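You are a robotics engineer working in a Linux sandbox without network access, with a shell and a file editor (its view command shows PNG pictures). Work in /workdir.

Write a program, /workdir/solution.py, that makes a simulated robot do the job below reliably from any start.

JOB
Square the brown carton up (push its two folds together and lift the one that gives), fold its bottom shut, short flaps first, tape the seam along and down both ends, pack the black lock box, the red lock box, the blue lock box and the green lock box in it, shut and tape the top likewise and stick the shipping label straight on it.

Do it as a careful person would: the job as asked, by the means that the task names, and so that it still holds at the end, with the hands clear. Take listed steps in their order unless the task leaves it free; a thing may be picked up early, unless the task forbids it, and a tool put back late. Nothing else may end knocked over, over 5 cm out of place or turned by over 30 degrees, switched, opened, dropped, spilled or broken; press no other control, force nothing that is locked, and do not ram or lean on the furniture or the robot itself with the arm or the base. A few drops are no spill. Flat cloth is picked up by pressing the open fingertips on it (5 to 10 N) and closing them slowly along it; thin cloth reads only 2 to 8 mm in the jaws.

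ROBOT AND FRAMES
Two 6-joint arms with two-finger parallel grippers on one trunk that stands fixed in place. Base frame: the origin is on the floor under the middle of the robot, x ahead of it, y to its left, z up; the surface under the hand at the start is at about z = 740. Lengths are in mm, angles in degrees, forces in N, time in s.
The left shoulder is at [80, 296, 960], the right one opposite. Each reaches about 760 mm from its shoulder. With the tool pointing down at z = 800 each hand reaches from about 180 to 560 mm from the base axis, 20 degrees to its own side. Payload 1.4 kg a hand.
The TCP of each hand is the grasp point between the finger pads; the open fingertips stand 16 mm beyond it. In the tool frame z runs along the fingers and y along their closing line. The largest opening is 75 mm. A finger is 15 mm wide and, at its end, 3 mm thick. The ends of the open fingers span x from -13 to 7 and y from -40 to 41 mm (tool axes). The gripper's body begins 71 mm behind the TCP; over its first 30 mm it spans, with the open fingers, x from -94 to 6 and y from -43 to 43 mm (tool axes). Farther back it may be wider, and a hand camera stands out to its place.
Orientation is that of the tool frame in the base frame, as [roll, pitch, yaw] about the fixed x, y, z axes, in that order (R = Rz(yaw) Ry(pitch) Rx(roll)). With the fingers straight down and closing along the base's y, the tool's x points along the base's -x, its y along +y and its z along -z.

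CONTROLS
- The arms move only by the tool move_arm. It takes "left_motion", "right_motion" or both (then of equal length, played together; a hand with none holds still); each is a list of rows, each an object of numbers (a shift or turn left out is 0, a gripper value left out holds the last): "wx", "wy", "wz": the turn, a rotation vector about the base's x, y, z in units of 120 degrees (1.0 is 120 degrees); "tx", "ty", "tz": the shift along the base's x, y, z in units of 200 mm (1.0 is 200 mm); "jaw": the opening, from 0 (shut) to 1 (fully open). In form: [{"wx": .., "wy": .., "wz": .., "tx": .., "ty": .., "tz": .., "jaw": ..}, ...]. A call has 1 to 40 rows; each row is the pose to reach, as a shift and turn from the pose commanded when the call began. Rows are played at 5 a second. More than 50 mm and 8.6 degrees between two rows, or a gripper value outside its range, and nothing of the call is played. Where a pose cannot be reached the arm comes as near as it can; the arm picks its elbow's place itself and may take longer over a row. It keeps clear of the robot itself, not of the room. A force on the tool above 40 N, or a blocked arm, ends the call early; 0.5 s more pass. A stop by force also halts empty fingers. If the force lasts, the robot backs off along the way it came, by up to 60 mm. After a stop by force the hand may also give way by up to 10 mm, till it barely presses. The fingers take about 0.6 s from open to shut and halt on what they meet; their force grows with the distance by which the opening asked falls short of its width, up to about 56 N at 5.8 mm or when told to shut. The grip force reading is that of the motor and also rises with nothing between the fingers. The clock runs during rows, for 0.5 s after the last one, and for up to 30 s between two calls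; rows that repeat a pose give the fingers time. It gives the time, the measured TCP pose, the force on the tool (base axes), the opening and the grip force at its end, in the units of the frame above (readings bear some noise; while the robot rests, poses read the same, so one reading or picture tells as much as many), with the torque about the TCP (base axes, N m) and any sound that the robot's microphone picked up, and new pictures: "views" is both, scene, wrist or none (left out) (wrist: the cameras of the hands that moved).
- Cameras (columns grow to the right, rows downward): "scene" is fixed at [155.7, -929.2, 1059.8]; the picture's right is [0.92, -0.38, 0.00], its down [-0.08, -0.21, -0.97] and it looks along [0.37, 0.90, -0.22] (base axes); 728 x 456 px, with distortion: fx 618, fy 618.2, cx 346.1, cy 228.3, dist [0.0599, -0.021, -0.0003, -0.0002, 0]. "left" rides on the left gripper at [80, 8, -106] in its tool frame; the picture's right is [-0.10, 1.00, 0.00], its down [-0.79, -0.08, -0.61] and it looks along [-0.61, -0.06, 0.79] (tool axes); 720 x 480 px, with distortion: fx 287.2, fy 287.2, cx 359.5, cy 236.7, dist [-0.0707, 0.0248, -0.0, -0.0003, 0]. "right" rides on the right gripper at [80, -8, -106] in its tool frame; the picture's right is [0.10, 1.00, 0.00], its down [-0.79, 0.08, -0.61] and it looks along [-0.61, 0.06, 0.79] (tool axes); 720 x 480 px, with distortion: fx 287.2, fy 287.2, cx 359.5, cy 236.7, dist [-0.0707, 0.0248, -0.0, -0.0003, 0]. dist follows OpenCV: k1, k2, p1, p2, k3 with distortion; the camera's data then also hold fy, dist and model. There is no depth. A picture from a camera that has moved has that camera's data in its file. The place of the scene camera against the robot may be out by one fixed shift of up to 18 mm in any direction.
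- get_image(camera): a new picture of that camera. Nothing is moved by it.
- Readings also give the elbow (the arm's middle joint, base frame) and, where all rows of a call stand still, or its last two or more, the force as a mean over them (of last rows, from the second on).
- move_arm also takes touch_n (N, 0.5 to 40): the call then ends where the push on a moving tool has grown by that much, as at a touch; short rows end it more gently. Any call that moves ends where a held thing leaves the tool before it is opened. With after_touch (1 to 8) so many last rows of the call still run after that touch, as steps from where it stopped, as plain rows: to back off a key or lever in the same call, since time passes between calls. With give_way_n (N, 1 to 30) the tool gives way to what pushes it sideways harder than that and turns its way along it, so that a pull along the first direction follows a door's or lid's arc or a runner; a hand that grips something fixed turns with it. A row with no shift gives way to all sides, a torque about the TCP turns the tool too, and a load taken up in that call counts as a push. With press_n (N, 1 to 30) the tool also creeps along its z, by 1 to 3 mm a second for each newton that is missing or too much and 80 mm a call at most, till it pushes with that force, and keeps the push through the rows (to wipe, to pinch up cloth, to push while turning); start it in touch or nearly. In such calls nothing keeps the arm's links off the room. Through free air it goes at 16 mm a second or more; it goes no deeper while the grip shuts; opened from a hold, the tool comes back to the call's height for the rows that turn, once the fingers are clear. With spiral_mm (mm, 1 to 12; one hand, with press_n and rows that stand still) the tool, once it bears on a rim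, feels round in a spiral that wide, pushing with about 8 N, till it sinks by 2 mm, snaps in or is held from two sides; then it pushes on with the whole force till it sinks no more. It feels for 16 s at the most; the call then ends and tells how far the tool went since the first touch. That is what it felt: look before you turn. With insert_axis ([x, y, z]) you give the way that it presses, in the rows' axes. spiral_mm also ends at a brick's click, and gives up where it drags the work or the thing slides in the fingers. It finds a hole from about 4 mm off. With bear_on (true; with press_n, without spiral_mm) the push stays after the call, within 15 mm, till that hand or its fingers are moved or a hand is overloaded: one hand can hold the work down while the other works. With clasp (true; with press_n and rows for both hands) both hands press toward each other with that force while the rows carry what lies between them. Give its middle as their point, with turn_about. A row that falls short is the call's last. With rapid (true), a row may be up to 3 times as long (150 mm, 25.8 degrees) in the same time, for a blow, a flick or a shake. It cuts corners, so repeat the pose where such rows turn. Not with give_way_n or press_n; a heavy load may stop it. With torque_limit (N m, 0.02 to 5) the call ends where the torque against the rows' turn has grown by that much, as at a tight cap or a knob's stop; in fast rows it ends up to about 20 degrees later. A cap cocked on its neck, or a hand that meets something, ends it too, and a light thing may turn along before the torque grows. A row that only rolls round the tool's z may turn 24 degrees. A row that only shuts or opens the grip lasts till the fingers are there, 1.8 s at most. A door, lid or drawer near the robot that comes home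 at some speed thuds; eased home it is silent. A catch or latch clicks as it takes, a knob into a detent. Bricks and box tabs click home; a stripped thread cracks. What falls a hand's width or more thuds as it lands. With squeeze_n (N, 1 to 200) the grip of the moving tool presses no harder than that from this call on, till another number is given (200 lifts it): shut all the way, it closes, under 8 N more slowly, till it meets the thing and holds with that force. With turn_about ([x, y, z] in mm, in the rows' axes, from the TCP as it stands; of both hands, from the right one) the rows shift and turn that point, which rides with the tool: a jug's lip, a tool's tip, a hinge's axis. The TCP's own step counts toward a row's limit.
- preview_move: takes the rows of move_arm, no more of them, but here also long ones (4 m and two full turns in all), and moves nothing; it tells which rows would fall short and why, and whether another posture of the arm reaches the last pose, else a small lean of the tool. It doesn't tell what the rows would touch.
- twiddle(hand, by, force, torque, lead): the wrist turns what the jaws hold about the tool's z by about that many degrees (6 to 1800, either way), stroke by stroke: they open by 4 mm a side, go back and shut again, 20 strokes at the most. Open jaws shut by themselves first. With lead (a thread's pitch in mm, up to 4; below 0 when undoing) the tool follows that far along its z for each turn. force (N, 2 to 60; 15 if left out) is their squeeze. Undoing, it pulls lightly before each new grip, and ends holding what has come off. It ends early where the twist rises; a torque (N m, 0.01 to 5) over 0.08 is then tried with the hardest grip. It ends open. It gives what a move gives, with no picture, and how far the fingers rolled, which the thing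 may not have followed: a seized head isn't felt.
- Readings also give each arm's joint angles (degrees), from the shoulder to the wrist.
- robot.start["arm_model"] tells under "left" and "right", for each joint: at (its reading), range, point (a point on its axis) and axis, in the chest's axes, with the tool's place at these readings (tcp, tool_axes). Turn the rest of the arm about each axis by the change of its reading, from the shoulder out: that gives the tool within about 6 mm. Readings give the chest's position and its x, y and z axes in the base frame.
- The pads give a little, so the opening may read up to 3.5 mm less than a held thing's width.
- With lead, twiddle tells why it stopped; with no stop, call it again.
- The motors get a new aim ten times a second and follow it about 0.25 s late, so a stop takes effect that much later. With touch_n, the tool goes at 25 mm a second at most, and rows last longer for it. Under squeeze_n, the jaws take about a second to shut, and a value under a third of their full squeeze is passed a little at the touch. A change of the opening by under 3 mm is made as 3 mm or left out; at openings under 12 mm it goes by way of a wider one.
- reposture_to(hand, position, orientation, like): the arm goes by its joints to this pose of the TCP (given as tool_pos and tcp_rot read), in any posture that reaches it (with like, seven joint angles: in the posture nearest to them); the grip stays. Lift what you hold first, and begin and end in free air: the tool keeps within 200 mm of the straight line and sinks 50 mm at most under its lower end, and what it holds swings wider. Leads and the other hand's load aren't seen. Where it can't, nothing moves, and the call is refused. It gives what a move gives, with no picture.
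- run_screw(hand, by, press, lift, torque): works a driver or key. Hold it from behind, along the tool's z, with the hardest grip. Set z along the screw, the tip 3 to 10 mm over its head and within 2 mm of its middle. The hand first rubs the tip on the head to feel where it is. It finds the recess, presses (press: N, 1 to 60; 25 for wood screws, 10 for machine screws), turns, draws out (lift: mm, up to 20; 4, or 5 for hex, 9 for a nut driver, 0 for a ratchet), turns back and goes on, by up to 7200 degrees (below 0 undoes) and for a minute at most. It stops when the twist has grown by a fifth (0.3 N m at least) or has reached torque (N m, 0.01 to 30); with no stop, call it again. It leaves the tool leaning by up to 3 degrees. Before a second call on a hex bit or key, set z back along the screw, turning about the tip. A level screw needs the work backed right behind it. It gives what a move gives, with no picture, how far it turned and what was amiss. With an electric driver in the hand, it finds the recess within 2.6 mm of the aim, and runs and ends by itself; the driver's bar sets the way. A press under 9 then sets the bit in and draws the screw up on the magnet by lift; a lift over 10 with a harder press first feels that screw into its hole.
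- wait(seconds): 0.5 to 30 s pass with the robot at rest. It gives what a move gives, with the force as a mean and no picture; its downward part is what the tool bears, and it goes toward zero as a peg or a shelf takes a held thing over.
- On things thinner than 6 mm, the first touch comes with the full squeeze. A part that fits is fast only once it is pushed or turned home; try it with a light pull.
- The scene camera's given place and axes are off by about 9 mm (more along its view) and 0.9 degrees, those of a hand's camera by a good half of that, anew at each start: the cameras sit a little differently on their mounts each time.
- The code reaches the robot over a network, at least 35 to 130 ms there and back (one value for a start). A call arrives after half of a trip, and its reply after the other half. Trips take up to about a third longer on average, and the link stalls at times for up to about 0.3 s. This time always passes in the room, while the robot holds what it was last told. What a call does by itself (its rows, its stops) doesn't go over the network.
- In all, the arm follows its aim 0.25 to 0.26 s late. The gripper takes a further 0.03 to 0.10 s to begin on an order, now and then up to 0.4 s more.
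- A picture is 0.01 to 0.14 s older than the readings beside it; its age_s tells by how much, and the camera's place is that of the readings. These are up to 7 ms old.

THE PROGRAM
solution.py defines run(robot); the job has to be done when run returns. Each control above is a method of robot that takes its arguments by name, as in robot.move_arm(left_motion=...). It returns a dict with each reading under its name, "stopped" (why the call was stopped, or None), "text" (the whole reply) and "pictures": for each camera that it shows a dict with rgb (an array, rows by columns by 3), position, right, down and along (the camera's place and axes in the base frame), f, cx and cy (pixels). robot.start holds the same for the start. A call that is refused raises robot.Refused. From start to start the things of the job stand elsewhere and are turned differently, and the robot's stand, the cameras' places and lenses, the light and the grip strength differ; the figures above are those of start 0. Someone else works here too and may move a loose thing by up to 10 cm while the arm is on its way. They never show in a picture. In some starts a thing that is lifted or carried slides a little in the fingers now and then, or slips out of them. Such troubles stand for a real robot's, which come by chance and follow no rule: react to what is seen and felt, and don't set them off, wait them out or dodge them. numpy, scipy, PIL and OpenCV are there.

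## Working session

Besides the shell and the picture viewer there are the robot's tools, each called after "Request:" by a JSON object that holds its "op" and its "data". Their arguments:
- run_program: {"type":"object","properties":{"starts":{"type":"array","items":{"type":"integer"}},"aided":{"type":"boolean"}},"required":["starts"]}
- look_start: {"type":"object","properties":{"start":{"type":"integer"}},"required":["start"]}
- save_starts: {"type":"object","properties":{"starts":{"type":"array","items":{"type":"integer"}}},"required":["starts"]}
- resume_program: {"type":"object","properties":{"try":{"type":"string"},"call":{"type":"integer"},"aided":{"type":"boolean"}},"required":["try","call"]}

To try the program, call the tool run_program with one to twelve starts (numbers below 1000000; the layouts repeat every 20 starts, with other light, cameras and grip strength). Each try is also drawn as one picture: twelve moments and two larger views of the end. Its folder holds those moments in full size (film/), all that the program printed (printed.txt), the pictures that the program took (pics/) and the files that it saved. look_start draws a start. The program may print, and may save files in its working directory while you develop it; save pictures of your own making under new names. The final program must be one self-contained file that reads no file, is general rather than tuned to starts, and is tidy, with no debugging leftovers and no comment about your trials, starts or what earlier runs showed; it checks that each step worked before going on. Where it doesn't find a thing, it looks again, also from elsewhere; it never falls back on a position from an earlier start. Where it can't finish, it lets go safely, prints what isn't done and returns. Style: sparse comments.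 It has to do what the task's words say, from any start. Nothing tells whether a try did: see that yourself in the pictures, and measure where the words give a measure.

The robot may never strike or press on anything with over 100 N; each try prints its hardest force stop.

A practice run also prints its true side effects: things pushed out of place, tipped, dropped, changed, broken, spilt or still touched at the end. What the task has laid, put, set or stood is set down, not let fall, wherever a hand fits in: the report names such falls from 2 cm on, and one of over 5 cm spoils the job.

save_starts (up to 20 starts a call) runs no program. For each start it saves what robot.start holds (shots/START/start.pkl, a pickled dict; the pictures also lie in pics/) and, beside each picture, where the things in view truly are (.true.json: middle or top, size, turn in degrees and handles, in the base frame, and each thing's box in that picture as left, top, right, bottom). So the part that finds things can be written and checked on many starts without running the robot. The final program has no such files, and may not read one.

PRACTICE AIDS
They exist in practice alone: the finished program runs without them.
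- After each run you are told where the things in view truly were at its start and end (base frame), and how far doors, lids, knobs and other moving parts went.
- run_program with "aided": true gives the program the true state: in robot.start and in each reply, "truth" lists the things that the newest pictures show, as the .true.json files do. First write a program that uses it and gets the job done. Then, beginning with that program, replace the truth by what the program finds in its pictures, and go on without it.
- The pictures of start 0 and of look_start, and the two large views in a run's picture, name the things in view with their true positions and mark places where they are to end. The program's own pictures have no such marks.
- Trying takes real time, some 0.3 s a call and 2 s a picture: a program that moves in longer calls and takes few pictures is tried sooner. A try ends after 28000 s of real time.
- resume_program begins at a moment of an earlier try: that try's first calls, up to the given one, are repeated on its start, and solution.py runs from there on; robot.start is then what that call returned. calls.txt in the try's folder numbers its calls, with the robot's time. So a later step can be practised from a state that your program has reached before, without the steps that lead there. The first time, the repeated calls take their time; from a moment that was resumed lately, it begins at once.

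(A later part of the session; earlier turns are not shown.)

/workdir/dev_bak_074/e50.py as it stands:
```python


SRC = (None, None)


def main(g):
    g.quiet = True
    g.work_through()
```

```bash
cd /workdir/dev; cat sight.py; sed -n 1,60p lib.py
```

```text
class Plan(View):
    """What most pictures show on one level, as seen from straight above."""

    def __init__(self, views, z, step=2.):
        self.grid, self.step = level_grid(z, step, (-80, -800), (900, 520)), step
        weights = np.zeros((5,) + self.grid.shape[:2], np.float32)
        tones = np.zeros(weights.shape + (3,), np.int16)
        for view in views:
            tone, seen = view.sample(self.grid, view.tone)
            steep = seen / ((self.grid - view.T[:3, 3]) ** 2).sum(-1) * (view.T[2, 3] - z)
            i, j = np.nonzero(steep > weights.min(0))
            slot = weights[:, i, j].argmin(0)
            weights[slot, i, j], tones[slot, i, j] = steep[i, j], tone[i, j]
        tones = np.where(weights[..., None] > 0, tones, np.take_along_axis(tones, weights.argmax(0)[None, ..., None], 0))
        self.tone, self.free = np.sort(tones, 0)[2], (weights.max(0) > 0).astype(np.uint8)

    def project(self, P):
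        return (P[..., :2] - self.grid[0, 0, :2]) / [self.step, -self.step]

    def sight(self, P):
        return 0 * P - 1e4 * Z, np.full(P.shape[:-1], self.step)


def ramp(x, zero, one):
    return np.clip((x - zero) / (one - zero), 0, 1)


def like_card(t):
    return ramp(t[..., 0] - t[..., 1], .18, .36) * ramp(np.abs(t[..., 0] + .62 * t[..., 1]), .2, .1)


def like_paper(t):
    return ramp(np.hypot(t[..., 0], t[..., 1] + .05), .3, .12)


def like_tape(t):
    return ramp(t[..., 0] - t[..., 1], 0, .3)


def like_blue(t):
    return ramp(t[..., 1] - t[..., 0], .12, .32) * ramp(t[..., 1], -.02, .06)


def like_table(t):
    return ramp(t[..., 0], -.04, -.09) * ramp(t[..., 0], -.4, -.3) * ramp(t[..., 1], .06, 0)


def contrast(inner, outer):
    return np.sqrt(((inner - outer) ** 2) @ np.array([3, 3, 1], np.float32))


class Shape:
    """A thing as convex faces that follow from some values (first x, y, yaw), each face with the colour to be expected on it."""

    def __init__(self, faces, likes, step, doubt=(30, 30, 20)):
        self.faces = faces if callable(faces) else lambda p: apply(place(p), np.array(faces))
        self.likes, self.step, self.doubt = likes, step, np.array(doubt, float)

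    def likeness(self, face, inner, outer):
        like = lambda t: np.choose(np.minimum(face, len(self.likes) - 1), [f(t) for f in self.likes])
        return like(inner) * (inner[..., 2] > outer[..., 2] if self.likes[0] is like_paper else 1 - .7 * like(outer))

    def rims(self, view, faces, spacing):
        """Points on the outlines in view: each one's face, its weights of the corners, and the way out across the line of sight."""
        count, corners = faces.shape[:2]
        edges = np.roll(faces, -1, 1) - faces
        parts = np.maximum(norm(edges, axis=-1) / spacing + .5, 1).astype(int).ravel()
        first = np.repeat(np.arange(len(parts)), parts)
        share = np.concatenate([(np.arange(n) + .5) / n for n in parts])[:, None]
        face, eye = first // corners, np.eye(count * corners)
        W = eye[first] * (1 - share) + eye[face * corners + (first + 1) % corners] * share
        P = W @ faces.reshape(-1, 3)
        ray = unit(view.sight(P)[0])
        out = unit(np.cross(edges.reshape(-1, 3)[first], ray) + 1e-9)
        lean = (out * (P - faces.mean(1)[face])).sum(1)
        out *= np.sign(lean)[:, None]
        P = P + 3 * out
        normals = unit(np.cross(edges[:, 0], edges[:, corners // 4]))
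        back = (P @ normals.T - (faces[:, 0] * normals).sum(1)) / (ray @ normals.T + 1e-9)
        Q = P[:, None] - back[..., None] * ray[:, None]
        within = ((Q[:, :, None] - faces) * np.cross(normals[:, None], edges)).sum(-1).min(-1) > 0
        kind = np.minimum(np.arange(count), len(self.likes) - 1)
        keep = ~(within & (back > np.where(kind[face, None] == kind, -20, 8))).any(1) & (np.abs(lean) > 2)
        return face[keep], W[keep], out[keep]

    def search(self, views, guess, span, turns, count=1):
        """The best places and yaws on a grid round a guess."""
        shifts = np.transpose(combinations(*[np.arange(-(s // self.step), s // self.step + 1) * self.step for s in np.broadcast_to(span, 2)], [0.]))
        scores = np.zeros((len(turns), len(shifts)))
        for row, angle in zip(scores, turns):
            faces = self.faces(guess + angle * (np.arange(len(guess)) == 2))
            for view in views:
                face, W, out = self.rims(view, faces, 4 * self.step)
                P = W @ faces.reshape(-1, 3)
                for k in range(0, len(shifts) if len(P) else 0, 4000):
                    (inner, a), (outer, b) = [view.tones(P + s * self.step * out + shifts[k:k + 4000, None]) for s in (-.8, .8)]
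                    row[k:k + 4000] += (self.likeness(face, inner, outer) * np.tanh(2 * contrast(inner, outer)) * (a & b)).mean(1)
        found = []
        for n in range(count):
            i, j = np.unravel_index(scores.argmax(), scores.shape)
            found.append(guess + np.r_[shifts[j, :2], turns[i], np.zeros(len(guess) - 3)])
            scores[:, norm(shifts - shifts[j], axis=1) < 35] = -1
        return found

    def fit(self, views, guess):
        """Draws the outlines onto the edges in the pictures. Gives the values, the share of the outline in view that was met, and the length met."""
        p, spacing = np.array(guess, float), min(self.step, 8)
        across = np.linspace(-1, 1, 33)[:, None]
        for reach in np.geomspace(1.3 * self.step, 2, 5):
            faces, rows = self.faces(p), []
            for view in views:
                face, W, out = self.rims(view, faces, spacing)
                if not len(face):
                    continue
                P = W @ faces.reshape(-1, 3)
                pixel = view.sight(P)[1]
                t, half = (reach + pixel) * across, np.maximum(pixel, reach / 14)
                (deep, _), (inner, a), (outer, b), (beyond, _) = [view.tones(P + (t + s * half)[..., None] * out) for s in (-2.2, -1, 1, 2.2)]
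                edge = contrast(inner, outer) * self.likeness(face, deep, beyond)
                peak = np.argmax(np.sqrt(edge) * (1 - .5 * across ** 2), 0), np.arange(len(P))
                crest = np.maximum(edge - .7 * edge[peak], 0) * (np.abs(t - t[peak]) < 2 * half)
                target = (P * out).sum(1) + (crest * t).sum(0) / (crest.sum(0) + 1e-9)
                strength = ramp(edge[peak], .04, .3) * (peak[0] % 32 > 0)
                rows.append([x[(a & b)[10:23].all(0)] for x in (W, out, target, strength, .4 + .6 * pixel)])
            if sum(len(r[0]) for r in rows) < 6:
                return p, 0., 0.
            W, out, target, strength, noise = map(np.concatenate, zip(*rows))
            miss = lambda p: (W @ self.faces(p).reshape(-1, 3) * out).sum(1) - target
            J = np.array([miss(p + d) - miss(p - d) for d in .5 * np.eye(len(p))]).T
            for width in reach / np.array([1, 2, 3, 5]):
                r = miss(p)
                w = strength / (noise + width / 3) ** 2 / (1 + (r / (noise + width)) ** 2) ** 2 / 2
                p = p - np.linalg.solve(J.T * w @ J + np.diag(self.doubt ** -2), J.T @ (w * r) + (p - guess) / self.doubt ** 2)
        met = ramp(strength, 0, .4) * ramp(np.abs(miss(p)) / noise, 4, 2)
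        return p, met.mean(), met.sum() * spacing

    def spot(self, views, guess, least, span=120, turns=np.arange(-48, 49, 6), right=lambda p: True):
        """The values that fit best, near a guess or else within a span of it; None where too little of the outline is met."""
        guess = np.array(guess, float)
        fits = [self.fit(views, guess)]
        if fits[0][1] < (1 + least[0]) / 2 or fits[0][2] < least[1] or not right(fits[0][0]):
            fits += [self.fit(views, p) for p in self.search(views, guess, span, turns, 4)]
        fits = [f for f in fits if right(f[0])]
        self.fits = fits  # dev
        fits = [f for f in fits if f[1] > least[0] and f[2] > least[1]]
        return max(fits, key=lambda f: f[1] * f[2])[0] if fits else None

    def stays(self, views, known):
        """Whether pictures from close by agree with the known values."""
        p, share, length = Shape(self.faces, self.likes, self.step, np.r_[4, 4, 2, self.doubt[3:] / 6]).fit(views, known)
        self.fits = [(p, share, length)]  # dev
        print('   stays', (p - known)[:3], round(share, 2), round(length))  # dev
        return share > .6 and length > 250 and norm((p - known)[:3] * [1, 1, 2]) < 9

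    def carried(self, views, F, doubt, slips):
        """The true pose of a thing in the hand that should be at F and may have slipped by one of the given amounts."""
        local = self.faces(np.zeros(3)) - TABLE * Z
        moved = lambda p: F @ pose(p[:3], turn(p[3:]))
        free = Shape(lambda p: apply(moved(p), local), self.likes, self.step, doubt)
        p, share, length = max((free.fit(views, np.array(slip, float)) for slip in slips), key=lambda f: f[1] * f[2])
        return moved(p), share, length


def place(p, z=TABLE):
    return pose([p[0], p[1], z], turn(Z, p[2]))


def placing(T):
    return np.array([T[0, 3], T[1, 3], bearing(T[:3, 0])])


def rectangle(x0, x1, y0, y1, z=0.):
    return np.array([[x0, y0, z], [x1, y0, z], [x1, y1, z], [x0, y1, z]], float)


def ring(corners, parts=4):
    return np.linspace(corners, np.roll(corners, -1, 0), parts, endpoint=False, axis=1).reshape(-1, 3)


def circle(x, y, z, radius):
    return np.array([[x, y, z] + radius * heading(a) for a in np.arange(16) * 22.5])


BOX_TOP = Shape([rectangle(-43, 43, -23.3, 23.3, 36)], [like_paper], 5)
PACKED_TOP = Shape([rectangle(-43, 43, -23.3, 23.3, 36 + FLOOR)], [like_paper], 5)
LABEL_TOP = Shape([rectangle(-38, 38, -57, 57, 75)], [like_paper], 6)
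STUCK_LABEL = Shape([rectangle(-38, 38, -57, 57, 95)], [like_paper], 6)
HELD_LABEL = Shape([[[-38, *a], [38, *a], [38, *b], [-38, *b]] for a, b in (((-15, 0), (18, -1)), ((18, -1), (50, -6)), ((50, -6), (97, -17)))], [like_paper], 6)
FLAT_CARTON = Shape([rectangle(-119, 119, -40, 109, 9), rectangle(-122, 122, -261, -40, 11)], [like_card], 12)
GUN = Shape([circle(35, 7, 54, 55.3), circle(35, 7, 54, 37.2), ring(rectangle(-154, -24, -29, -10, 46))] +
            [ring(rectangle(-154, -24, 15, 46, y)[:, [0, 2, 1]]) for y in (-29, -10)], [like_tape, like_blue, like_blue], 8)
LEAFLET = Shape([[[-210, -98, 2], [210, -98, 2], [210, 52, 262], [-210, 52, 262]]], [like_paper], 18)
BOX_TONES = {'black': (0, 0), 'red': (.75, -.05), 'blue': (-.33, .45), 'green': (-.45, -.27)}


def box_colour(views, B):
    border = apply(B, ring(rectangle(-45.5, 45.5, -26, 26, 36), 10))[None]
    tones = np.concatenate([t[m] for t, m in (v.tones(border) for v in views)] + [np.zeros((1, 3))])
    return min(BOX_TONES, key=lambda c: np.median(norm(tones[:, :2] - BOX_TONES[c], axis=1)))


def table_outline(plan):
    mask = cv2.morphologyEx(((like_table(plan.tone / 1000) > .5) & (plan.free > 0)).astype(np.uint8), cv2.MORPH_OPEN, np.ones((9, 9)))
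    count, parts, stats, _ = cv2.connectedComponentsWithStats(mask)
    large = np.isin(parts, 1 + np.flatnonzero(stats[1:, cv2.CC_STAT_AREA] > 4000))
    return cv2.convexHull(plan.grid[large][:, :2].astype(np.float32))
import pickle, json, glob, sys, os
exec(open('/workdir/dev/core.py').read()); exec(open('/workdir/dev/vision.py').read()); exec(open('/workdir/dev/sight.py').read())
np.set_printoptions(precision=1, suppress=True, linewidth=200)
def arms_of(par):
    A={h:ArmModel(h) for h in HANDS}
    for h in HANDS: A[h].par=par[h]
    return A
def load_views(f, arms=None):
    out=[]
    for d in pickle.load(open(f,'rb')):
        v=View.__new__(View); v.__dict__.update(d)
        if arms and v.hand: v.T=arms[v.hand].camera(v.read,v.told)
        out.append(v)
    return out
def truth0(s):
    T={}
    for c in ['scene','left','right']:
        for t in json.load(open(f'/workdir/shots/{s%20}/pics/000_{c}.true.json'))['things']: T[t['name']]=t
    return T
def mosaic(views,z,step=1.,lo=(50,-700),hi=(950,560)):
    G=level_grid(z,step,lo,hi); S=[v.sample(G) for v in views]
    I=np.array([np.where(m[...,None],a,np.nan) for a,m in S],np.float32)
    import warnings; warnings.simplefilter('ignore')
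    return np.nan_to_num(np.nanmedian(I,0)).astype(np.uint8), G
exec(open('/workdir/dev/space.py').read()); exec(open('/workdir/dev/motion.py').read())
def shots(run):
    out={}
    for (n,h),d in pickle.load(open(f'/workdir/runs/{run}/shots.pkl','rb')).items():
        f=f'/workdir/runs/{run}/c{n:03d}_{h}.png'
        if not os.path.exists(f): continue
        v=View.__new__(View); v.__dict__.update(d)
        v.rgb=np.ascontiguousarray(cv2.imread(f)[...,::-1]); v.free=np.full(v.rgb.shape[:2],255,np.uint8)
        v.hide(v.read,finger_hulls(d['width']),7); v.free[355:]=0
        out[n,h[0]]=v
    return out
def logs(run):
    return {l['n']:l for l in pickle.load(open(f'/workdir/runs/{run}/log2.pkl','rb'))}
def plane(v,T,xr,yr,step=.25,tick=10,label=''):
    x,y=np.meshgrid(np.arange(xr[0],xr[1],step),np.arange(yr[1],yr[0],-step))
    im=v.sample(apply(T,np.dstack([x,y,0*x])))[0][...,::-1].copy()
    o=im.copy()
    for a in range(int(np.ceil(xr[0]/tick))*tick,xr[1],tick):
        u=int((a-xr[0])/step); cv2.line(o,(u,0),(u,o.shape[0]),(255,255,0),1)
    for a in range(int(np.ceil(yr[0]/tick))*tick,yr[1],tick):
        u=int((yr[1]-a)/step); cv2.line(o,(0,u),(o.shape[1],u),(255,255,0),1)
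    im=cv2.addWeighted(im,.8,o,.2,0)
    for a in range(int(np.ceil(xr[0]/tick/2))*tick*2,xr[1],tick*2): cv2.putText(im,str(a),(int((a-xr[0])/step)+1,10),0,.35,(0,255,255),1)
    for a in range(int(np.ceil(yr[0]/tick/2))*tick*2,yr[1],tick*2): cv2.putText(im,str(a),(0,int((yr[1]-a)/step)-1),0,.35,(0,255,255),1)
    cv2.putText(im,label,(30,im.shape[0]-6),0,.5,(0,255,255),1)
    return im
def sheet(ims,cols,out='/workdir/v/m.png'):
    H=max(i.shape[0] for i in ims); W=max(i.shape[1] for i in ims)
    M=np.zeros(((len(ims)+cols-1)//cols*H,cols*W,3),np.uint8)
    for k,i in enumerate(ims):
        r,c=divmod(k,cols); M[r*H:r*H+i.shape[0],c*W:c*W+i.shape[1]]=i
    cv2.imwrite(out,M)
class NoRobot:
    start={'left_tool_pos':[317,236,955],'left_tcp_rot':[180,0,180],'right_tool_pos':[317,-99,961],'right_tcp_rot':[180,0,180]}
def model():
    b=Body(NoRobot)
```

```bash
cd /workdir; grep -n "def show_gun" -A12 dev/rig.py; for s in 227 228 229 230 232 234 235 236 237; do echo == $s; grep -A1 "in hand gun" runs/081_start$s/out.txt | grep -v '^--' | cut -c1-150 | head -24; done
```

```text
167:    def show_gun(self):
168-        t = self.truth().get('blue tape gun')
169-        F = self.right.now @ inv(self.grip)
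170-        print('   gun', self.count, self.right.width, t and ('err', apply(F, 29 * Z) - apply(self.gauge, t['centre']), round(wrap(bearing(F[:3, 0]) - t['yaw'] - bearing(self.gauge[:3, 0])), 1), t['tilt']), 'F', self.right.exerted())
171-
172-    def show_label(self):
173-        t, G = self.truth().get('shipping label'), self.label_place()
174-        print('   label', self.count, self.left.width, t and (apply(inv(G) @ self.gauge, t['centre']), round(wrap(t['yaw'] + bearing(self.gauge[:3, 0]) - bearing(G[:3, 0]), 180), 1), t['tilt'], np.array(t['foot_top_z']) - G[2, 3]), 'F', self.left.exerted() @ G[:3, :3])
175-
176-    def show_packed(self):
177-        K, T = self.carton_true('top'), self.truth()
178-        at = lambda K, F: np.r_[(inv(K) @ F)[:2, 3], wrap(bearing((inv(K) @ F)[:3, 0]) - 90, 180)]
179-        K = K is not None and (K if K[:3, 0] @ self.carton[:3, 0] > 0 else K @ pose(R=turn(Z, 180)))
== 227
   in hand gun [-9.5  0.2 -2.4] [-0.1  5.1 -0.3] 0.91 167
   gun 48 21.8 ('err', array([2.7, 0.3, 2.1]), 0.3, 0) F [-1.5  0.3  1.4]
   in hand gun [-9.5  0.2  0.1] [-0.1  3.7 -0.3] 0.87 160
   gun 49 21.8 ('err', array([1.1, 4.1, 1.9]), 1.0, 1) F [-0.2 -0.1  0.1]
   in hand gun [-0.9 -0.3 -0.4] [ 0.2  5.2 -0.2] 0.94 323
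   gun 105 21.8 ('err', array([-2.7,  0.3,  2.9]), 1.2, 1) F [ 0.1  0.2 -0.1]
   in hand gun [-4.9  0.1 -0.2] [-0.1 10.9 -0.4] 0.96 331
   gun 106 21.8 ('err', array([ 1.2, -1.4,  3.5]), 32.6, 90) F [-0.5 -0.5  0.6]
   in hand gun [-6.7  0.1  0.4] [ 0.1  6.  -0.3] 0.91 306
   gun 113 21.8 ('err', array([-3.2, -1.5,  0.1]), -0.5, 11) F [-0.1  0.2 -0. ]
   in hand gun [ 2.1 -0.2 -0.2] [0.1 0.8 0.2] 0.92 345
   gun 164 21.8 ('err', array([-2.5,  0.4,  2.1]), 0.4, 1) F [ 0.1  0.2 -0.1]
   in hand gun [-5.5 -0.  -0.1] [ 0.   9.9 -0.2] 0.92 317
   gun 165 21.8 ('err', array([ 0.2, -1.1,  1.6]), -29.7, 90) F [ 0.4  0.3 -1.1]
   in hand gun [-6.7  0.3  1. ] [-0.2  6.1 -0.1] 0.9 317
   gun 172 21.8 ('err', array([-3.7, -2. ,  0.2]), -0.1, 10) F [-0.5 -0.3  0.3]
   in hand gun [ 7.7 -0.4  2.7] [ 0.4  0.9 -0.2] 0.9 295
   gun 229 21.8 ('err', array([-4.7, -4.7, -2. ]), 0.5, 3) F [-1.   0.1  0. ]
   in hand gun [ 8.6 -0.4  2.1] [ 0.4  0.8 -0.4] 0.85 279
   gun 230 21.8 ('err', array([4.7, 0.7, 7.9]), 14.9, 89) F [-1.7 -0.8  2.9]
   in hand gun [ 5.1 -0.3  2.8] [ 0.3  4.4 -0.2] 0.9 279
   gun 274 21.8 ('err', array([-6.3, -7.1, -1. ]), 0.5, 2) F [ 1.7 -0.7  0.3]
   in hand gun [1.6 0.3 5.9] [-0.3 11.6 -0.2] 0.9 259
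   gun 293 21.8 ('err', array([-6.7, -8.2, -5.1]), 0.9, 3) F [ 0.7  0.4 -0.4]
== 228
   in hand gun [-6.8 -0.  -4.6] [ 0.1  5.3 -0.1] 0.71 221
   gun 79 21.8 ('err', array([0.4, 2.2, 1.9]), -0.2, 1) F [-0.4 -0.   0.5]
   in hand gun [-0.6 -0.1  1.1] [ 0.4  2.  -0.1] 0.73 188
   gun 80 21.8 ('err', array([-0.9,  4.1,  1.2]), 0.9, 1) F [ 0.4  0.3 -0.4]
   in hand gun [-1.7  0.2  0. ] [-0.2  4.2  0.4] 1.0 424
   gun 130 21.8 ('err', array([-1.7,  2.5,  0.3]), -0.2, 1) F [-0.4  0.   0.1]
   in hand gun [-0.2  0.5  0.4] [-0.4  3.3  0.1] 0.99 434
   gun 131 21.8 ('err', array([ 0.2, -3.4, -0.3]), 19.3, 90) F [-0.3 -0.6  0.5]
   in hand gun [-0.5  0.2 -0.4] [-0.3  2.7 -0.1] 0.99 418
   gun 169 21.8 ('err', array([-3.4,  0.1, -0.6]), 0.2, 1) F [ 0.5  0.2 -0.2]
   in hand gun [0.9 0.2 0.7] [-0.1  3.3  0.2] 0.98 423
   gun 345 21.8 ('err', array([-4. ,  1.1, -1. ]), 0.1, 1) F [-0.2  0.1  0. ]
   in hand gun [2.5 0.4 1.5] [-0.4  2.8  0.3] 0.98 422
   gun 346 21.8 ('err', array([ 0.5, -0.9,  2.2]), -1.2, 90) F [-0.1 -0.5  0.3]
   in hand gun [1.1 0.2 0.7] [-0.1  3.4  0.2] 0.99 426
   gun 384 21.8 ('err', array([-5.4, -1.1, -1. ]), 0.1, 1) F [-0.1  0.1 -0. ]
   in hand gun [-2.8  0.1  1.3] [ 0.2  2.  -0.3] 0.74 191
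   gun 394 21.8 ('err', array([0.1, 3.8, 1.6]), 0.6, 1) F [-0.2 -0.1  0.2]
   in hand gun [-7.8 -0.  -4.9] [ 0.1  5.4 -0. ] 0.74 224
   gun 395 21.8 ('err', array([2.4, 2. , 0.9]), -0.4, 1) F [-0.5 -0.   0.6]
== 229
   in hand gun [1.4 0.1 1.2] [ 0.3  1.6 -0.5] 0.78 186
   gun 70 21.8 ('err', array([0.5, 0.5, 0.8]), 0.5, 1) F [ 0.3 -0.   0.2]
   in hand gun [1.1 0.  1.1] [ 0.3  2.  -0.4] 0.8 192
   gun 71 21.8 ('err', array([-1.2, -1.6,  0.8]), 0.8, 1) F [ 0.1 -0.2  0.3]
   in hand gun [-0.2 -0.1 -1.1] [-0.   1.6 -0.2] 0.99 389
   gun 127 21.8 ('err', array([-1.1,  1. ,  0. ]), 0.4, 1) F [-0.  0.  0.]
   in hand gun [-2.4 -0.1  0.6] [ 0.   5.1 -0. ] 0.99 380
   gun 128 21.8 ('err', array([ 1.4, -3.6, -2.7]), 15.3, 90) F [-0.  -0.4  0.2]
   in hand gun [-0.1 -0.1 -0.9] [-0.1  1.8 -0.2] 0.98 391
   gun 166 21.8 ('err', array([-2.2, -1.1, -1.4]), 1.0, 1) F [-0.5 -0.7  0.6]
   in hand gun [ 0.7 -0.2 -3.4] [ 0.   0.7 -0.3] 0.98 398
   gun 344 21.8 ('err', array([-0.9,  1.5,  1.9]), 0.4, 0) F [-0.4 -0.3  0.3]
   in hand gun [-2.  -0.  -1.7] [-0.   4.3 -0.2] 0.98 392
   gun 345 21.8 ('err', array([-0.6, -4.6, -2.9]), 20.7, 90) F [ 0.2 -0.3  0.1]
   in hand gun [ 0.4 -0.1 -8.4] [-0.2  5.  -0.5] 0.93 424
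   gun 383 21.8 ('err', array([-3.1, -3.1,  7. ]), 0.0, 4) F [-0.1 -0.6  0.3]
   in hand gun [-2.7  0.   1. ] [ 0.2  1.5 -0.3] 0.8 191
   gun 393 21.8 ('err', array([1. , 3. , 1.2]), 0.5, 0) F [-0.3 -0.2  0.4]
   in hand gun [-2.6  0.1  1.2] [ 0.2  1.  -0.5] 0.81 195
   gun 394 21.8 ('err', array([4.8, 1.5, 1. ]), 0.5, 1) F [-1.2  0.   1.7]
== 230
   in hand gun [-18.4   0.   -1.5] [0.  4.8 0.4] 0.77 178
   gun 68 21.8 ('err', array([0.4, 0.5, 1.8]), -0.8, 1) F [-0.2  0.1  0.1]
   in hand gun [-12.4   0.1  -0.4] [-0.1  4.9  0.4] 0.85 171
   gun 69 21.8 ('err', array([-1.1,  1.1,  1.3]), -0.7, 1) F [ 0.2  0.1 -0.2]
   in hand gun [-5.2  0.9  2. ] [-0.6  8.8  0.1] 0.97 350
   gun 125 21.8 ('err', array([-3.1, -0.2, -0.7]), 0.1, 1) F [-0.2 -0.   0.1]
   in hand gun [ 0.5 -0.1  0.4] [ 0.1  0.5 -0.2] 0.97 358
   gun 126 21.8 ('err', array([ 0.5, -2.5,  3. ]), -65.9, 81) F [-0.  -0.5  0.6]
   in hand gun [-0.9  0.1  0.4] [-0.   0.7  0.1] 0.98 351
   gun 133 21.8 ('err', array([-4.7, -3.1,  0.9]), -0.5, 10) F [ 0.5  0.1 -0.1]
   in hand gun [-5.4  0.9  0.5] [-0.8  6.8  0.7] 0.94 338
   gun 177 21.8 ('err', array([-1.3,  0.9,  0.8]), -0.9, 1) F [-0.3 -0.3  0.2]
   in hand gun [-6.1  1.   1.1] [-0.8  9.3  0.6] 0.94 346
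   gun 178 21.8 ('err', array([-0.8, -0.5,  0. ]), 1.2, 90) F [-0.1 -0.4 -0.1]
   in hand gun [-5.6  0.2  0.2] [-0.1  4.2  0.1] 0.97 351
   gun 185 21.8 ('err', array([-3.5, -1.7,  1.7]), -0.6, 10) F [0.  0.1 0.2]
   in hand gun [-0.8  0.6 -0.4] [-0.6  2.6  0.4] 0.89 370
   gun 231 21.8 ('err', array([-1.5,  0.6,  1.3]), 0.4, 1) F [-0.5 -0.4  0.1]
   in hand gun [-0.3  0.9 -0.9] [-0.6  3.   0.3] 0.89 372
   gun 232 21.8 ('err', array([-1.6, -0.3, -0.3]), 13.7, 90) F [ 0.  -0.3 -0.1]
   in hand gun [ 0.9  0.8 -0.6] [-0.9  0.5  0.3] 0.89 358
   gun 270 21.8 ('err', array([-2.3, -1.8,  1.9]), -0.3, 1) F [ 0.1 -0.2  0.1]
   in hand gun [0.3 0.  1.6] [-0.1  2.8  0.3] 0.81 168
   gun 400 21.8 ('err', array([-1.3,  3. ,  4.2]), -0.3, 0) F [ 0.1 -0.2  0.2]
== 232
   in hand gun [-11.2   0.1   1.3] [-0.1  1.8  0. ] 0.92 176
   gun 58 22.0 ('err', array([0.1, 1. , 3.8]), -0.2, 1) F [-1.4  0.6  1.4]
   in hand gun [-0.9  0.1 -1.3] [-0.   3.9  0. ] 0.83 160
   gun 59 22.0 ('err', array([-3.9, -0.6,  3. ]), -0.3, 1) F [ 0.3  0.4 -0.7]
   in hand gun [ 2.3  0.4 -0.9] [-0.3  1.5 -0. ] 0.93 364
   gun 115 22.0 ('err', array([-3.5,  0. ,  2.2]), 0.3, 1) F [-0.4  0.   0.2]
   in hand gun [ 1.4  0.2 -0.2] [-0.2  3.1 -0.3] 0.96 362
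   gun 116 22.0 ('err', array([-0.5, -1. ,  3.1]), -13.1, 90) F [-0.5 -0.7  0.6]
   in hand gun [ 0.7  0.6 -0.8] [-0.4  3.6  0. ] 0.95 357
   gun 153 22.0 ('err', array([-4. , -2. ,  1.2]), -0.4, 1) F [ 0.5  0.6 -0.3]
   in hand gun [-4.4  0.5 -0.5] [-0.2  7.6 -0. ] 0.96 354
   gun 326 22.0 ('err', array([-2.8,  0.6,  2.8]), 0.4, 1) F [-0.5 -0.4  0.3]
   in hand gun [-0.9  0.3 -0.6] [-0.1  4.9 -0.1] 0.95 366
   gun 327 22.0 ('err', array([-0.6, -1.8,  2.2]), -1.2, 90) F [-0.3 -0.4  0.5]
   in hand gun [-4.1  0.5 -0.4] [-0.3  7.6 -0.1] 0.96 355
   gun 365 22.0 ('err', array([-5. , -1.9,  1.8]), 0.6, 1) F [ 0.1  0.3 -0.1]
   in hand gun [-17.2   0.    0.4] [0.  2.5 0.1] 0.87 153
   gun 375 22.0 ('err', array([-2.1,  2.3,  4.1]), 0.5, 0) F [-0.2  0.   0.3]
   in hand gun [-10.5   0.1  -1.1] [-0.1  3.1 -0. ] 0.9 172
   gun 376 22.0 ('err', array([1.4, 2.5, 4.2]), 0.2, 1) F [-1.9  0.8  2. ]
== 234
   in hand gun [-19.    0.3   0.6] [-0.2  2.9 -0.2] 0.88 183
   gun 78 21.8 ('err', array([1.3, 1.9, 1.9]), 0.6, 1) F [-0.9  0.3  1. ]
   in hand gun [-10.9   0.2   1.7] [-0.2  2.6 -0.2] 0.88 176
   gun 79 21.8 ('err', array([-1. ,  1.7,  0.9]), -0.2, 0) F [ 0.3  0.  -0.2]
   in hand gun [ 4.1  0.4 -1.3] [-0.4  0.3  0.1] 0.9 346
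   gun 132 21.8 ('err', array([-2.4,  0.9,  2.5]), 0.1, 1) F [-0.   0.2 -0.2]
   in hand gun [ 4.1  0.4 -1.5] [-0.5  0.5 -0.1] 0.9 355
   gun 133 21.8 ('err', array([-0.3, -1.2,  2.5]), 36.4, 90) F [-0.1 -0.4 -0.1]
   in hand gun [-1.3  0.2 -4. ] [-0.1 12.8 -0.1] 0.92 324
   gun 171 21.8 ('err', array([-9.7, -3.9,  5.7]), -0.5, 2) F [ 0.7  0.1 -0.6]
   in hand gun [ 3.5  0.4 -1.5] [-0.4  0.3  0.1] 0.9 347
   gun 343 21.8 ('err', array([-2.1,  1. ,  2.3]), 0.2, 1) F [-0.8 -0.1  0.3]
   in hand gun [-4.7  0.4  0.3] [-0.4  9.5  0.2] 0.95 328
   gun 344 21.8 ('err', array([-1.1, -1.4,  2. ]), 46.8, 90) F [-0.4 -0.6  0.4]
   in hand gun [-2.1 -0.2 -0.5] [0.2 2.1 0.2] 0.98 344
   gun 351 21.8 ('err', array([-5. , -0.3,  0.6]), -0.2, 10) F [ 2.4  0.4 -0.6]
   in hand gun [-5.1  0.1 -1.4] [-0.   8.9 -0.1] 0.94 347
   gun 389 21.8 ('err', array([-2.2,  1.2,  3.5]), 0.1, 1) F [-0.3  0.   0. ]
   in hand gun [-1.7  0.1 -0.3] [ 0.1  2.6 -0.1] 0.98 352
   gun 390 21.8 ('err', array([ 0.5, -1.9,  2.6]), -84.1, 82) F [-0.1 -0.2 -0.2]
   in hand gun [-1.6  0.2  0.3] [-0.   1.9  0.1] 0.98 352
   gun 397 21.8 ('err', array([-4.3, -1.3,  0.3]), 0.2, 9) F [-1.4 -0.1  0.3]
   in hand gun [ 2.   0.  -0.4] [ 0.1  4.3 -0. ] 0.95 363
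   gun 435 21.8 ('err', array([-4.4, -0.3,  1.5]), 0.6, 1) F [ 0.4  0.3 -0.3]
== 235
   in hand gun [-6.9  0.1 -0.8] [-0.   1.4  0.1] 0.95 191
   gun 58 21.8 ('err', array([1.6, 3.1, 1.6]), -0.1, 1) F [-0.7  0.   0.8]
   in hand gun [-12.6  -0.    1.3] [0.  0.5 0.3] 0.95 168
   gun 59 21.8 ('err', array([0.6, 3.2, 0.8]), 0.5, 0) F [ 0.2  0.1 -0.2]
   in hand gun [1.6 0.  0.1] [ 0.1  2.3 -0.1] 0.98 382
   gun 115 21.8 ('err', array([-2.7,  0.9, -1.2]), 0.6, 1) F [-0.3 -0.   0.1]
   in hand gun [ 3.7  0.  -0.2] [-0.1  0.2 -0.4] 0.99 414
   gun 116 21.8 ('err', array([ 1.5, -0.5, -0.4]), 9.7, 90) F [-0.2 -0.4  0.4]
   in hand gun [ 8.4  0.  -4.3] [-0.2  1.6  0.2] 0.95 372
   gun 155 21.8 ('err', array([-8.5, -5.4,  2.8]), 0.1, 2) F [ 0.3 -0.1  0.1]
   in hand gun [-1.8  0.1 -1. ] [-0.1  4.6  0. ] 0.98 392
   gun 337 21.8 ('err', array([-1.8,  2.2,  1.3]), 0.3, 1) F [-0.2 -0.   0. ]
   in hand gun [ 0.7  0.3 -6.8] [-0.4  3.5  0.1] 0.96 416
   gun 338 21.8 ('err', array([-5.2, -4.9, -0.3]), 83.4, 93) F [-0.2 -0.4  0.4]
   in hand gun [-0.9  0.2 -6.3] [-0.1  4.6  0. ] 0.95 389
   gun 376 21.8 ('err', array([-3.2, -0. ,  5.9]), 0.5, 2) F [ 0.7  0.3 -0.2]
   in hand gun [-1.1 -0.   0.3] [ 0.1  1.8 -0.2] 0.75 193
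   gun 386 21.8 ('err', array([0.1, 2.7, 0.4]), 0.5, 0) F [-0.3 -0.   0.1]
   in hand gun [-3.7  0.1 -1.3] [-0.   2.5 -0.1] 0.86 220
   gun 387 21.8 ('err', array([-0.7,  0.7,  0.6]), 0.2, 1) F [-0.  -0.1  0.3]
== 236
   in hand gun [-2.7 -0.   2.3] [ 0.1  1.2 -0.2] 0.85 219
   gun 72 21.8 ('err', array([0.1, 2.3, 1.6]), -0.1, 0) F [ 0.5  0.  -0.7]
   in hand gun [-2.7  0.1  2.6] [ 0.   1.3 -0.3] 0.83 220
   gun 73 21.8 ('err', array([-1. ,  4.2,  0.4]), 1.2, 1) F [-0.2 -0.   0.1]
   in hand gun [ 0.5  0.2 -0.3] [-0.2  3.   0.2] 0.98 400
   gun 129 21.8 ('err', array([-3.8,  0.6,  2.3]), 0.5, 1) F [-0.2 -0.   0.1]
   in hand gun [0.8 0.1 0.7] [-0.3  3.5  0.4] 0.99 419
   gun 130 21.8 ('err', array([ 0.6, -0.1,  2.6]), -12.1, 90) F [-0.5 -0.7  0.7]
   in hand gun [ 0.8  0.2 -0. ] [-0.1  2.8  0.1] 0.98 398
   gun 169 21.8 ('err', array([-5.8, -0.4,  0.8]), -0.1, 1) F [ 1.1  0.7 -0.4]
   in hand gun [0.6 0.  0.9] [-0.2  3.6  0.1] 1.0 407
   gun 328 21.8 ('err', array([-4.9, -0.6,  0.9]), 1.2, 1) F [-0.6 -0.3  0.5]
   in hand gun [2.2 0.2 0.9] [-0.4  2.6  0. ] 0.99 403
   gun 329 21.8 ('err', array([1.4, 0.4, 2.7]), -60.8, 90) F [ 0.  -0.  -0.2]
   in hand gun [0.7 0.1 0.9] [-0.2  3.7  0.2] 1.0 408
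   gun 367 21.8 ('err', array([-4.9, -1.4,  0.4]), 0.4, 1) F [ 0.6  0.6 -0.2]
   in hand gun [-6.2  0.1 -4.4] [-0.1  4.8 -0.1] 0.88 231
   gun 377 21.8 ('err', array([-2.6,  3.4,  2.4]), 0.5, 1) F [-0.1  0.1 -0.2]
   in hand gun [-3.  -0.1  2.3] [ 0.1  1.6 -0.1] 0.86 227
   gun 378 21.8 ('err', array([1.2, 2.6, 1.3]), 0.7, 0) F [-0.7  0.1  0.5]
== 237
   in hand gun [-10.8   0.    1.1] [-0.   1.9 -0.2] 1.0 160
   gun 58 21.9 ('err', array([0.5, 2.7, 2.7]), 0.9, 0) F [ 0.1  0.  -0.2]
   in hand gun [-11.4   0.1   1.2] [-0.1  2.2 -0.1] 0.97 154
   gun 59 21.9 ('err', array([-1.3,  3.1,  2.3]), 0.9, 1) F [-0.   0.1 -0.1]
   in hand gun [ 1.6  0.2 -1. ] [-0.2  0.  -0.3] 0.99 379
   gun 115 21.9 ('err', array([-2. ,  2.1,  1.8]), 0.4, 1) F [-0.  -0.  -0.1]
   in hand gun [ 1.6  0.2 -1.9] [-0.2  0.2 -0.2] 0.99 389
   gun 116 21.9 ('err', array([ 0.4, -1.9, -0.9]), 11.9, 90) F [ 0.  -0.2  0.1]
   in hand gun [-3.   0.1 -0.9] [-0.   4.6 -0.1] 0.93 349
   gun 153 21.9 ('err', array([-3.1,  0.8,  1.6]), 0.5, 1) F [ 0.4  0.2 -0.3]
   in hand gun [-1.3  0.1 -0.7] [-0.   2.4 -0.3] 0.91 357
   gun 344 21.9 ('err', array([-1.5,  3.5,  2.1]), 0.7, 1) F [-0.6 -0.5  0.2]
   in hand gun [ 0.6 -0.1 -1.5] [-0.2  1.1 -0.1] 0.99 387
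   gun 345 21.9 ('err', array([ 0.4, -1.2, -1.5]), -11.7, 90) F [-0.8 -0.8  0.9]
   in hand gun [ 2.6  0.1 -8.1] [-0.1  2.9 -0.1] 0.91 335
   gun 383 21.9 ('err', array([-3.9, -1. ,  9.8]), -0.1, 4) F [ 0.5  0.5 -0.2]
   in hand gun [-14.4   0.    0.7] [-0.   2.4 -0.1] 1.0 159
   gun 393 21.9 ('err', array([-1.4,  4.8,  3.2]), -0.0, 0) F [-0.6 -0.5  0.6]
   in hand gun [-11.9   0.1  -0.9] [-0.1  2.7 -0.1] 1.0 160
   gun 394 21.9 ('err', array([3.6, 2. , 2.2]), 0.2, 1) F [-1.7 -0.   1.5]
```

```bash
cd /workdir; sed -n 60,90p dev/lib.py; sed -n 1,110p dev/rig.py; cat dev/e52.py dev/e50.py
```

```text
    b=Body(NoRobot)
    for a in b.arms.values(): a.par[:]=0; a.par[12:18]=ArmModel.MEAN[12:18]
    return b
for _f in ('find','boxes','job','gun','fold','pack','label','main'): exec(open(f'/workdir/dev/{_f}.py').read())
def job():
    b=Packer(NoRobot)
    for a in b.arms.values(): a.par[:]=0; a.par[12:18]=ArmModel.MEAN[12:18]
    return b
def true_carton(l,end='bottom'):
    s=open('/workdir/dev/rig.py').read(); ns=dict(globals())
    exec('class D:\n'+s[s.index('    def truth(self)'):s.index('    def state(self')],ns)
    d=ns['D'](); d.reply=l['reply']; return d.carton_true(end)
def draw(im,v,pts,col=(0,255,255),closed=True):
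    pts=np.asarray(pts,float); pts=np.r_[pts,pts[:1]] if closed else pts
    for a,b in zip(pts[:-1],pts[1:]):
        u=v.project(np.linspace(a,b,12)); u=u[u[:,0]>-5e3]
        if len(u)>1: cv2.polylines(im,[(u*16).astype(np.int32)],False,col,1,cv2.LINE_AA,4)
def draw_carton(im,v,K,flaps=(0,0,0,0),col=(0,255,255)):
    for side,a in zip(SIDES,flaps):
        h=(LONG if side%180==0 else WIDE)/2
        draw(im,v,apply(K@flap_pose(side,a),[[0,2-h,0],[0,2-h,FLAP],[0,h-2,FLAP],[0,h-2,0]]),col)
        draw(im,v,apply(K@flap_pose(side,0),[[0,-h,0],[0,-h,-TALL],[0,h,-TALL],[0,h,0]]),col)
def draw_box(im,v,B,col=(255,0,255)):
    draw(im,v,apply(B,[[x*47.5,y*28,36] for x,y in ((1,1),(1,-1),(-1,-1),(-1,1))]),col)


import pickle, time, copy, threading, os
np.set_printoptions(precision=1, suppress=True, linewidth=200, legacy='1.25')
_out = open('out.txt', 'a', buffering=1)
_print = print
LIMIT = [1500]


def _watch():
    while time.process_time() < LIMIT[0]:
        time.sleep(5)
    _print('watchdog', flush=True)
    os._exit(3)


threading.Thread(target=_watch, daemon=True).start()


def print(*a, **k):
    _print(*a, file=_out)


class Dev:
    """Logging and resuming."""
    quiet = False

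    def resume(self, src=None, cal=None):
        self.log, self.shots = [], {}
        if src and os.path.exists(f'/workdir/runs/{src}/log2.pkl'):
            self.log = [l for l in pickle.load(open(f'/workdir/runs/{src}/log2.pkl', 'rb')) if l['reply']['time'] <= self.reply['time'] + .01]
            for h in HANDS:
                self.arms[h].__dict__.update(copy.deepcopy(self.log[-1]['arms'][h]))
            self.__dict__.update(copy.deepcopy(self.log[-1].get('memo', {})))
            self.count = self.log[-1]['n']
        elif src:
            old = [l for l in pickle.load(open(f'/workdir/runs/{src}/log.pkl', 'rb')) if l[2]['time'] <= self.reply['time'] + .01]
            self.count = old[-1][0]
            for h in HANDS:
                arm = self.arms[h]
                arm.aim = old[-1][1][h]
                arm.lead = ik(h, arm.aim)[0] - arm.q
        else:
            self.count = 0
        if cal:
            for h, p in pickle.load(open(f'/workdir/dev/{cal}.pkl', 'rb')).items():
                self.arms[h].par = p
        Body.take(self, self.reply)
        self.blocks.update(FURNITURE)
        self.__dict__.setdefault('known', {}).update({t['name']: t for t in self.reply.get('truth', [])})
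        self.t0 = time.time()
        print('resumed', self.count, self.reply['time'])
        return self

    def take(self, reply):
        before = {h: self.arms[h].read for h in HANDS}
        Body.take(self, reply)
        self.count += 1
        for t in reply.get('truth', []):
            was = self.__dict__.setdefault('known', {}).get(t['name'])
            if was and 'pivot' not in t and 'inside' not in t['name'] and norm(np.subtract(t['centre'], was['centre'])) > 9 and not any(s in t['name'] for s in (str(self.carrying), 'label' * (self.left.load is not None) or '?')):
                print('   MOVED', self.count, t['name'], np.subtract(t['centre'], was['centre']), round(wrap(t.get('yaw', 0) - was.get('yaw', 0))), t.get('tilt'))
        self.__dict__.setdefault('known', {}).update({t['name']: t for t in reply.get('truth', [])})
        extra = [k + ': ' + str(v) for k, v in reply.items() if v and not any(s in k for s in (
            'tool_pos', 'tcp_rot', 'force', 'torque', 'width', 'joint', 'elbow', 'chest', 'text', 'time', 'truth', 'pictures'))]
        s = f"#{self.count} t={reply['time']} ({time.time() - self.t0:.0f})"
        for h, a in self.arms.items():
            if apart(before[h], a.read)[0] > .25 or np.any(a.push):
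                p = apply(a.now, a.point)
                s += f" | {h[0]} {p} err {p - apply(a.goal, a.point)} F {a.exerted()} w {a.width}"
        if not self.quiet or extra:
            print(s, *extra)
        memo = {k: v for k, v in self.__dict__.items() if k in getattr(self, 'MEMO', ())}
        self.log.append({'n': self.count, 'arms': {h: copy.deepcopy(a.__dict__) for h, a in self.arms.items()}, 'memo': copy.deepcopy(memo),
                         'reply': {k: v for k, v in reply.items() if k not in ('pictures', 'text')}})
        for h in reply.get('pictures') or {}:
            if h in HANDS:
                self.shots[self.count, h] = {k: v for k, v in self.view(h).__dict__.items() if k not in ('rgb', 'free')} | {'width': self.arms[h].width}
                cv2.imwrite(f'c{self.count:03d}_{h}.png', reply['pictures'][h]['rgb'][..., 2::-1])
            else:
                cv2.imwrite(f'c{self.count:03d}_{h}.png', reply['pictures'][h]['rgb'][..., 2::-1])

    def save(self):
        pickle.dump(self.log, open('log2.pkl', 'wb'))
        pickle.dump(self.shots, open('shots.pkl', 'wb'))

    def truth(self):
        return {t['name'].replace('brown carton ', ''): t for t in self.reply.get('truth', [])}

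    def carton_true(self, end='bottom'):
        T, P, Q = self.truth(), [], []
        s = 1 if end == 'bottom' else -1
        for n, t in T.items():
            w = n.split()
            if n == 'brown carton':
                P.append([-76.5, 0, 0]); Q.append(t['centre'])
            elif 'pivot' in t and w[0] in ('front', 'back', 'left', 'right'):
                c = {'front': [-76.5, 0, 46], 'back': [76.5, 0, 46], 'left': [0, 111.5, 42], 'right': [0, -111.5, 42]}[w[0]]
                P.append([c[0], c[1], c[2] * {'wall': 0, 'bottom': 1, 'top': -1}[w[1]]]); Q.append(t['centre' if w[1] == 'wall' else 'pivot'])
        if len(P) < 3:
            return None
        P, Q = np.array(P, float) * [s, 1, s], np.array(Q, float)
        R = Rotation.align_vectors(Q - Q.mean(0), P - P.mean(0))[0].as_matrix()
        return pose(Q.mean(0) - R @ P.mean(0), R)

    def state(self, *a):
        T, K = self.truth(), self.carton_true()
        print('    ', *a, K is not None and f"K {K[:3, 3]} yaw {bearing(K[:3, 1]) - 90:.1f}" + (f" z {K[:3, 2].round(2).tolist()}" if abs(K[2, 2]) < .9995 else ''),
              *[''.join(w[0] for w in k.split()[:2]) + '=' + str(round(t['now'])) for k, t in sorted(T.items()) if 'now' in t and (abs(t['now']) > 2.5 and k not in ('back wall', 'left wall'))])



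SRC = (None, None)


def main(g):
    g.do(0, 1)
    g.zone = block(place([425, -135, 39]), [-95, -125, 0], [155, 125, 36])
    for colour in COLOURS:
        g.park(*HANDS)
        print('nudged', g.nudge(colour))
    g.park(*HANDS)


SRC = (None, None)


def main(g):
    g.do()
```

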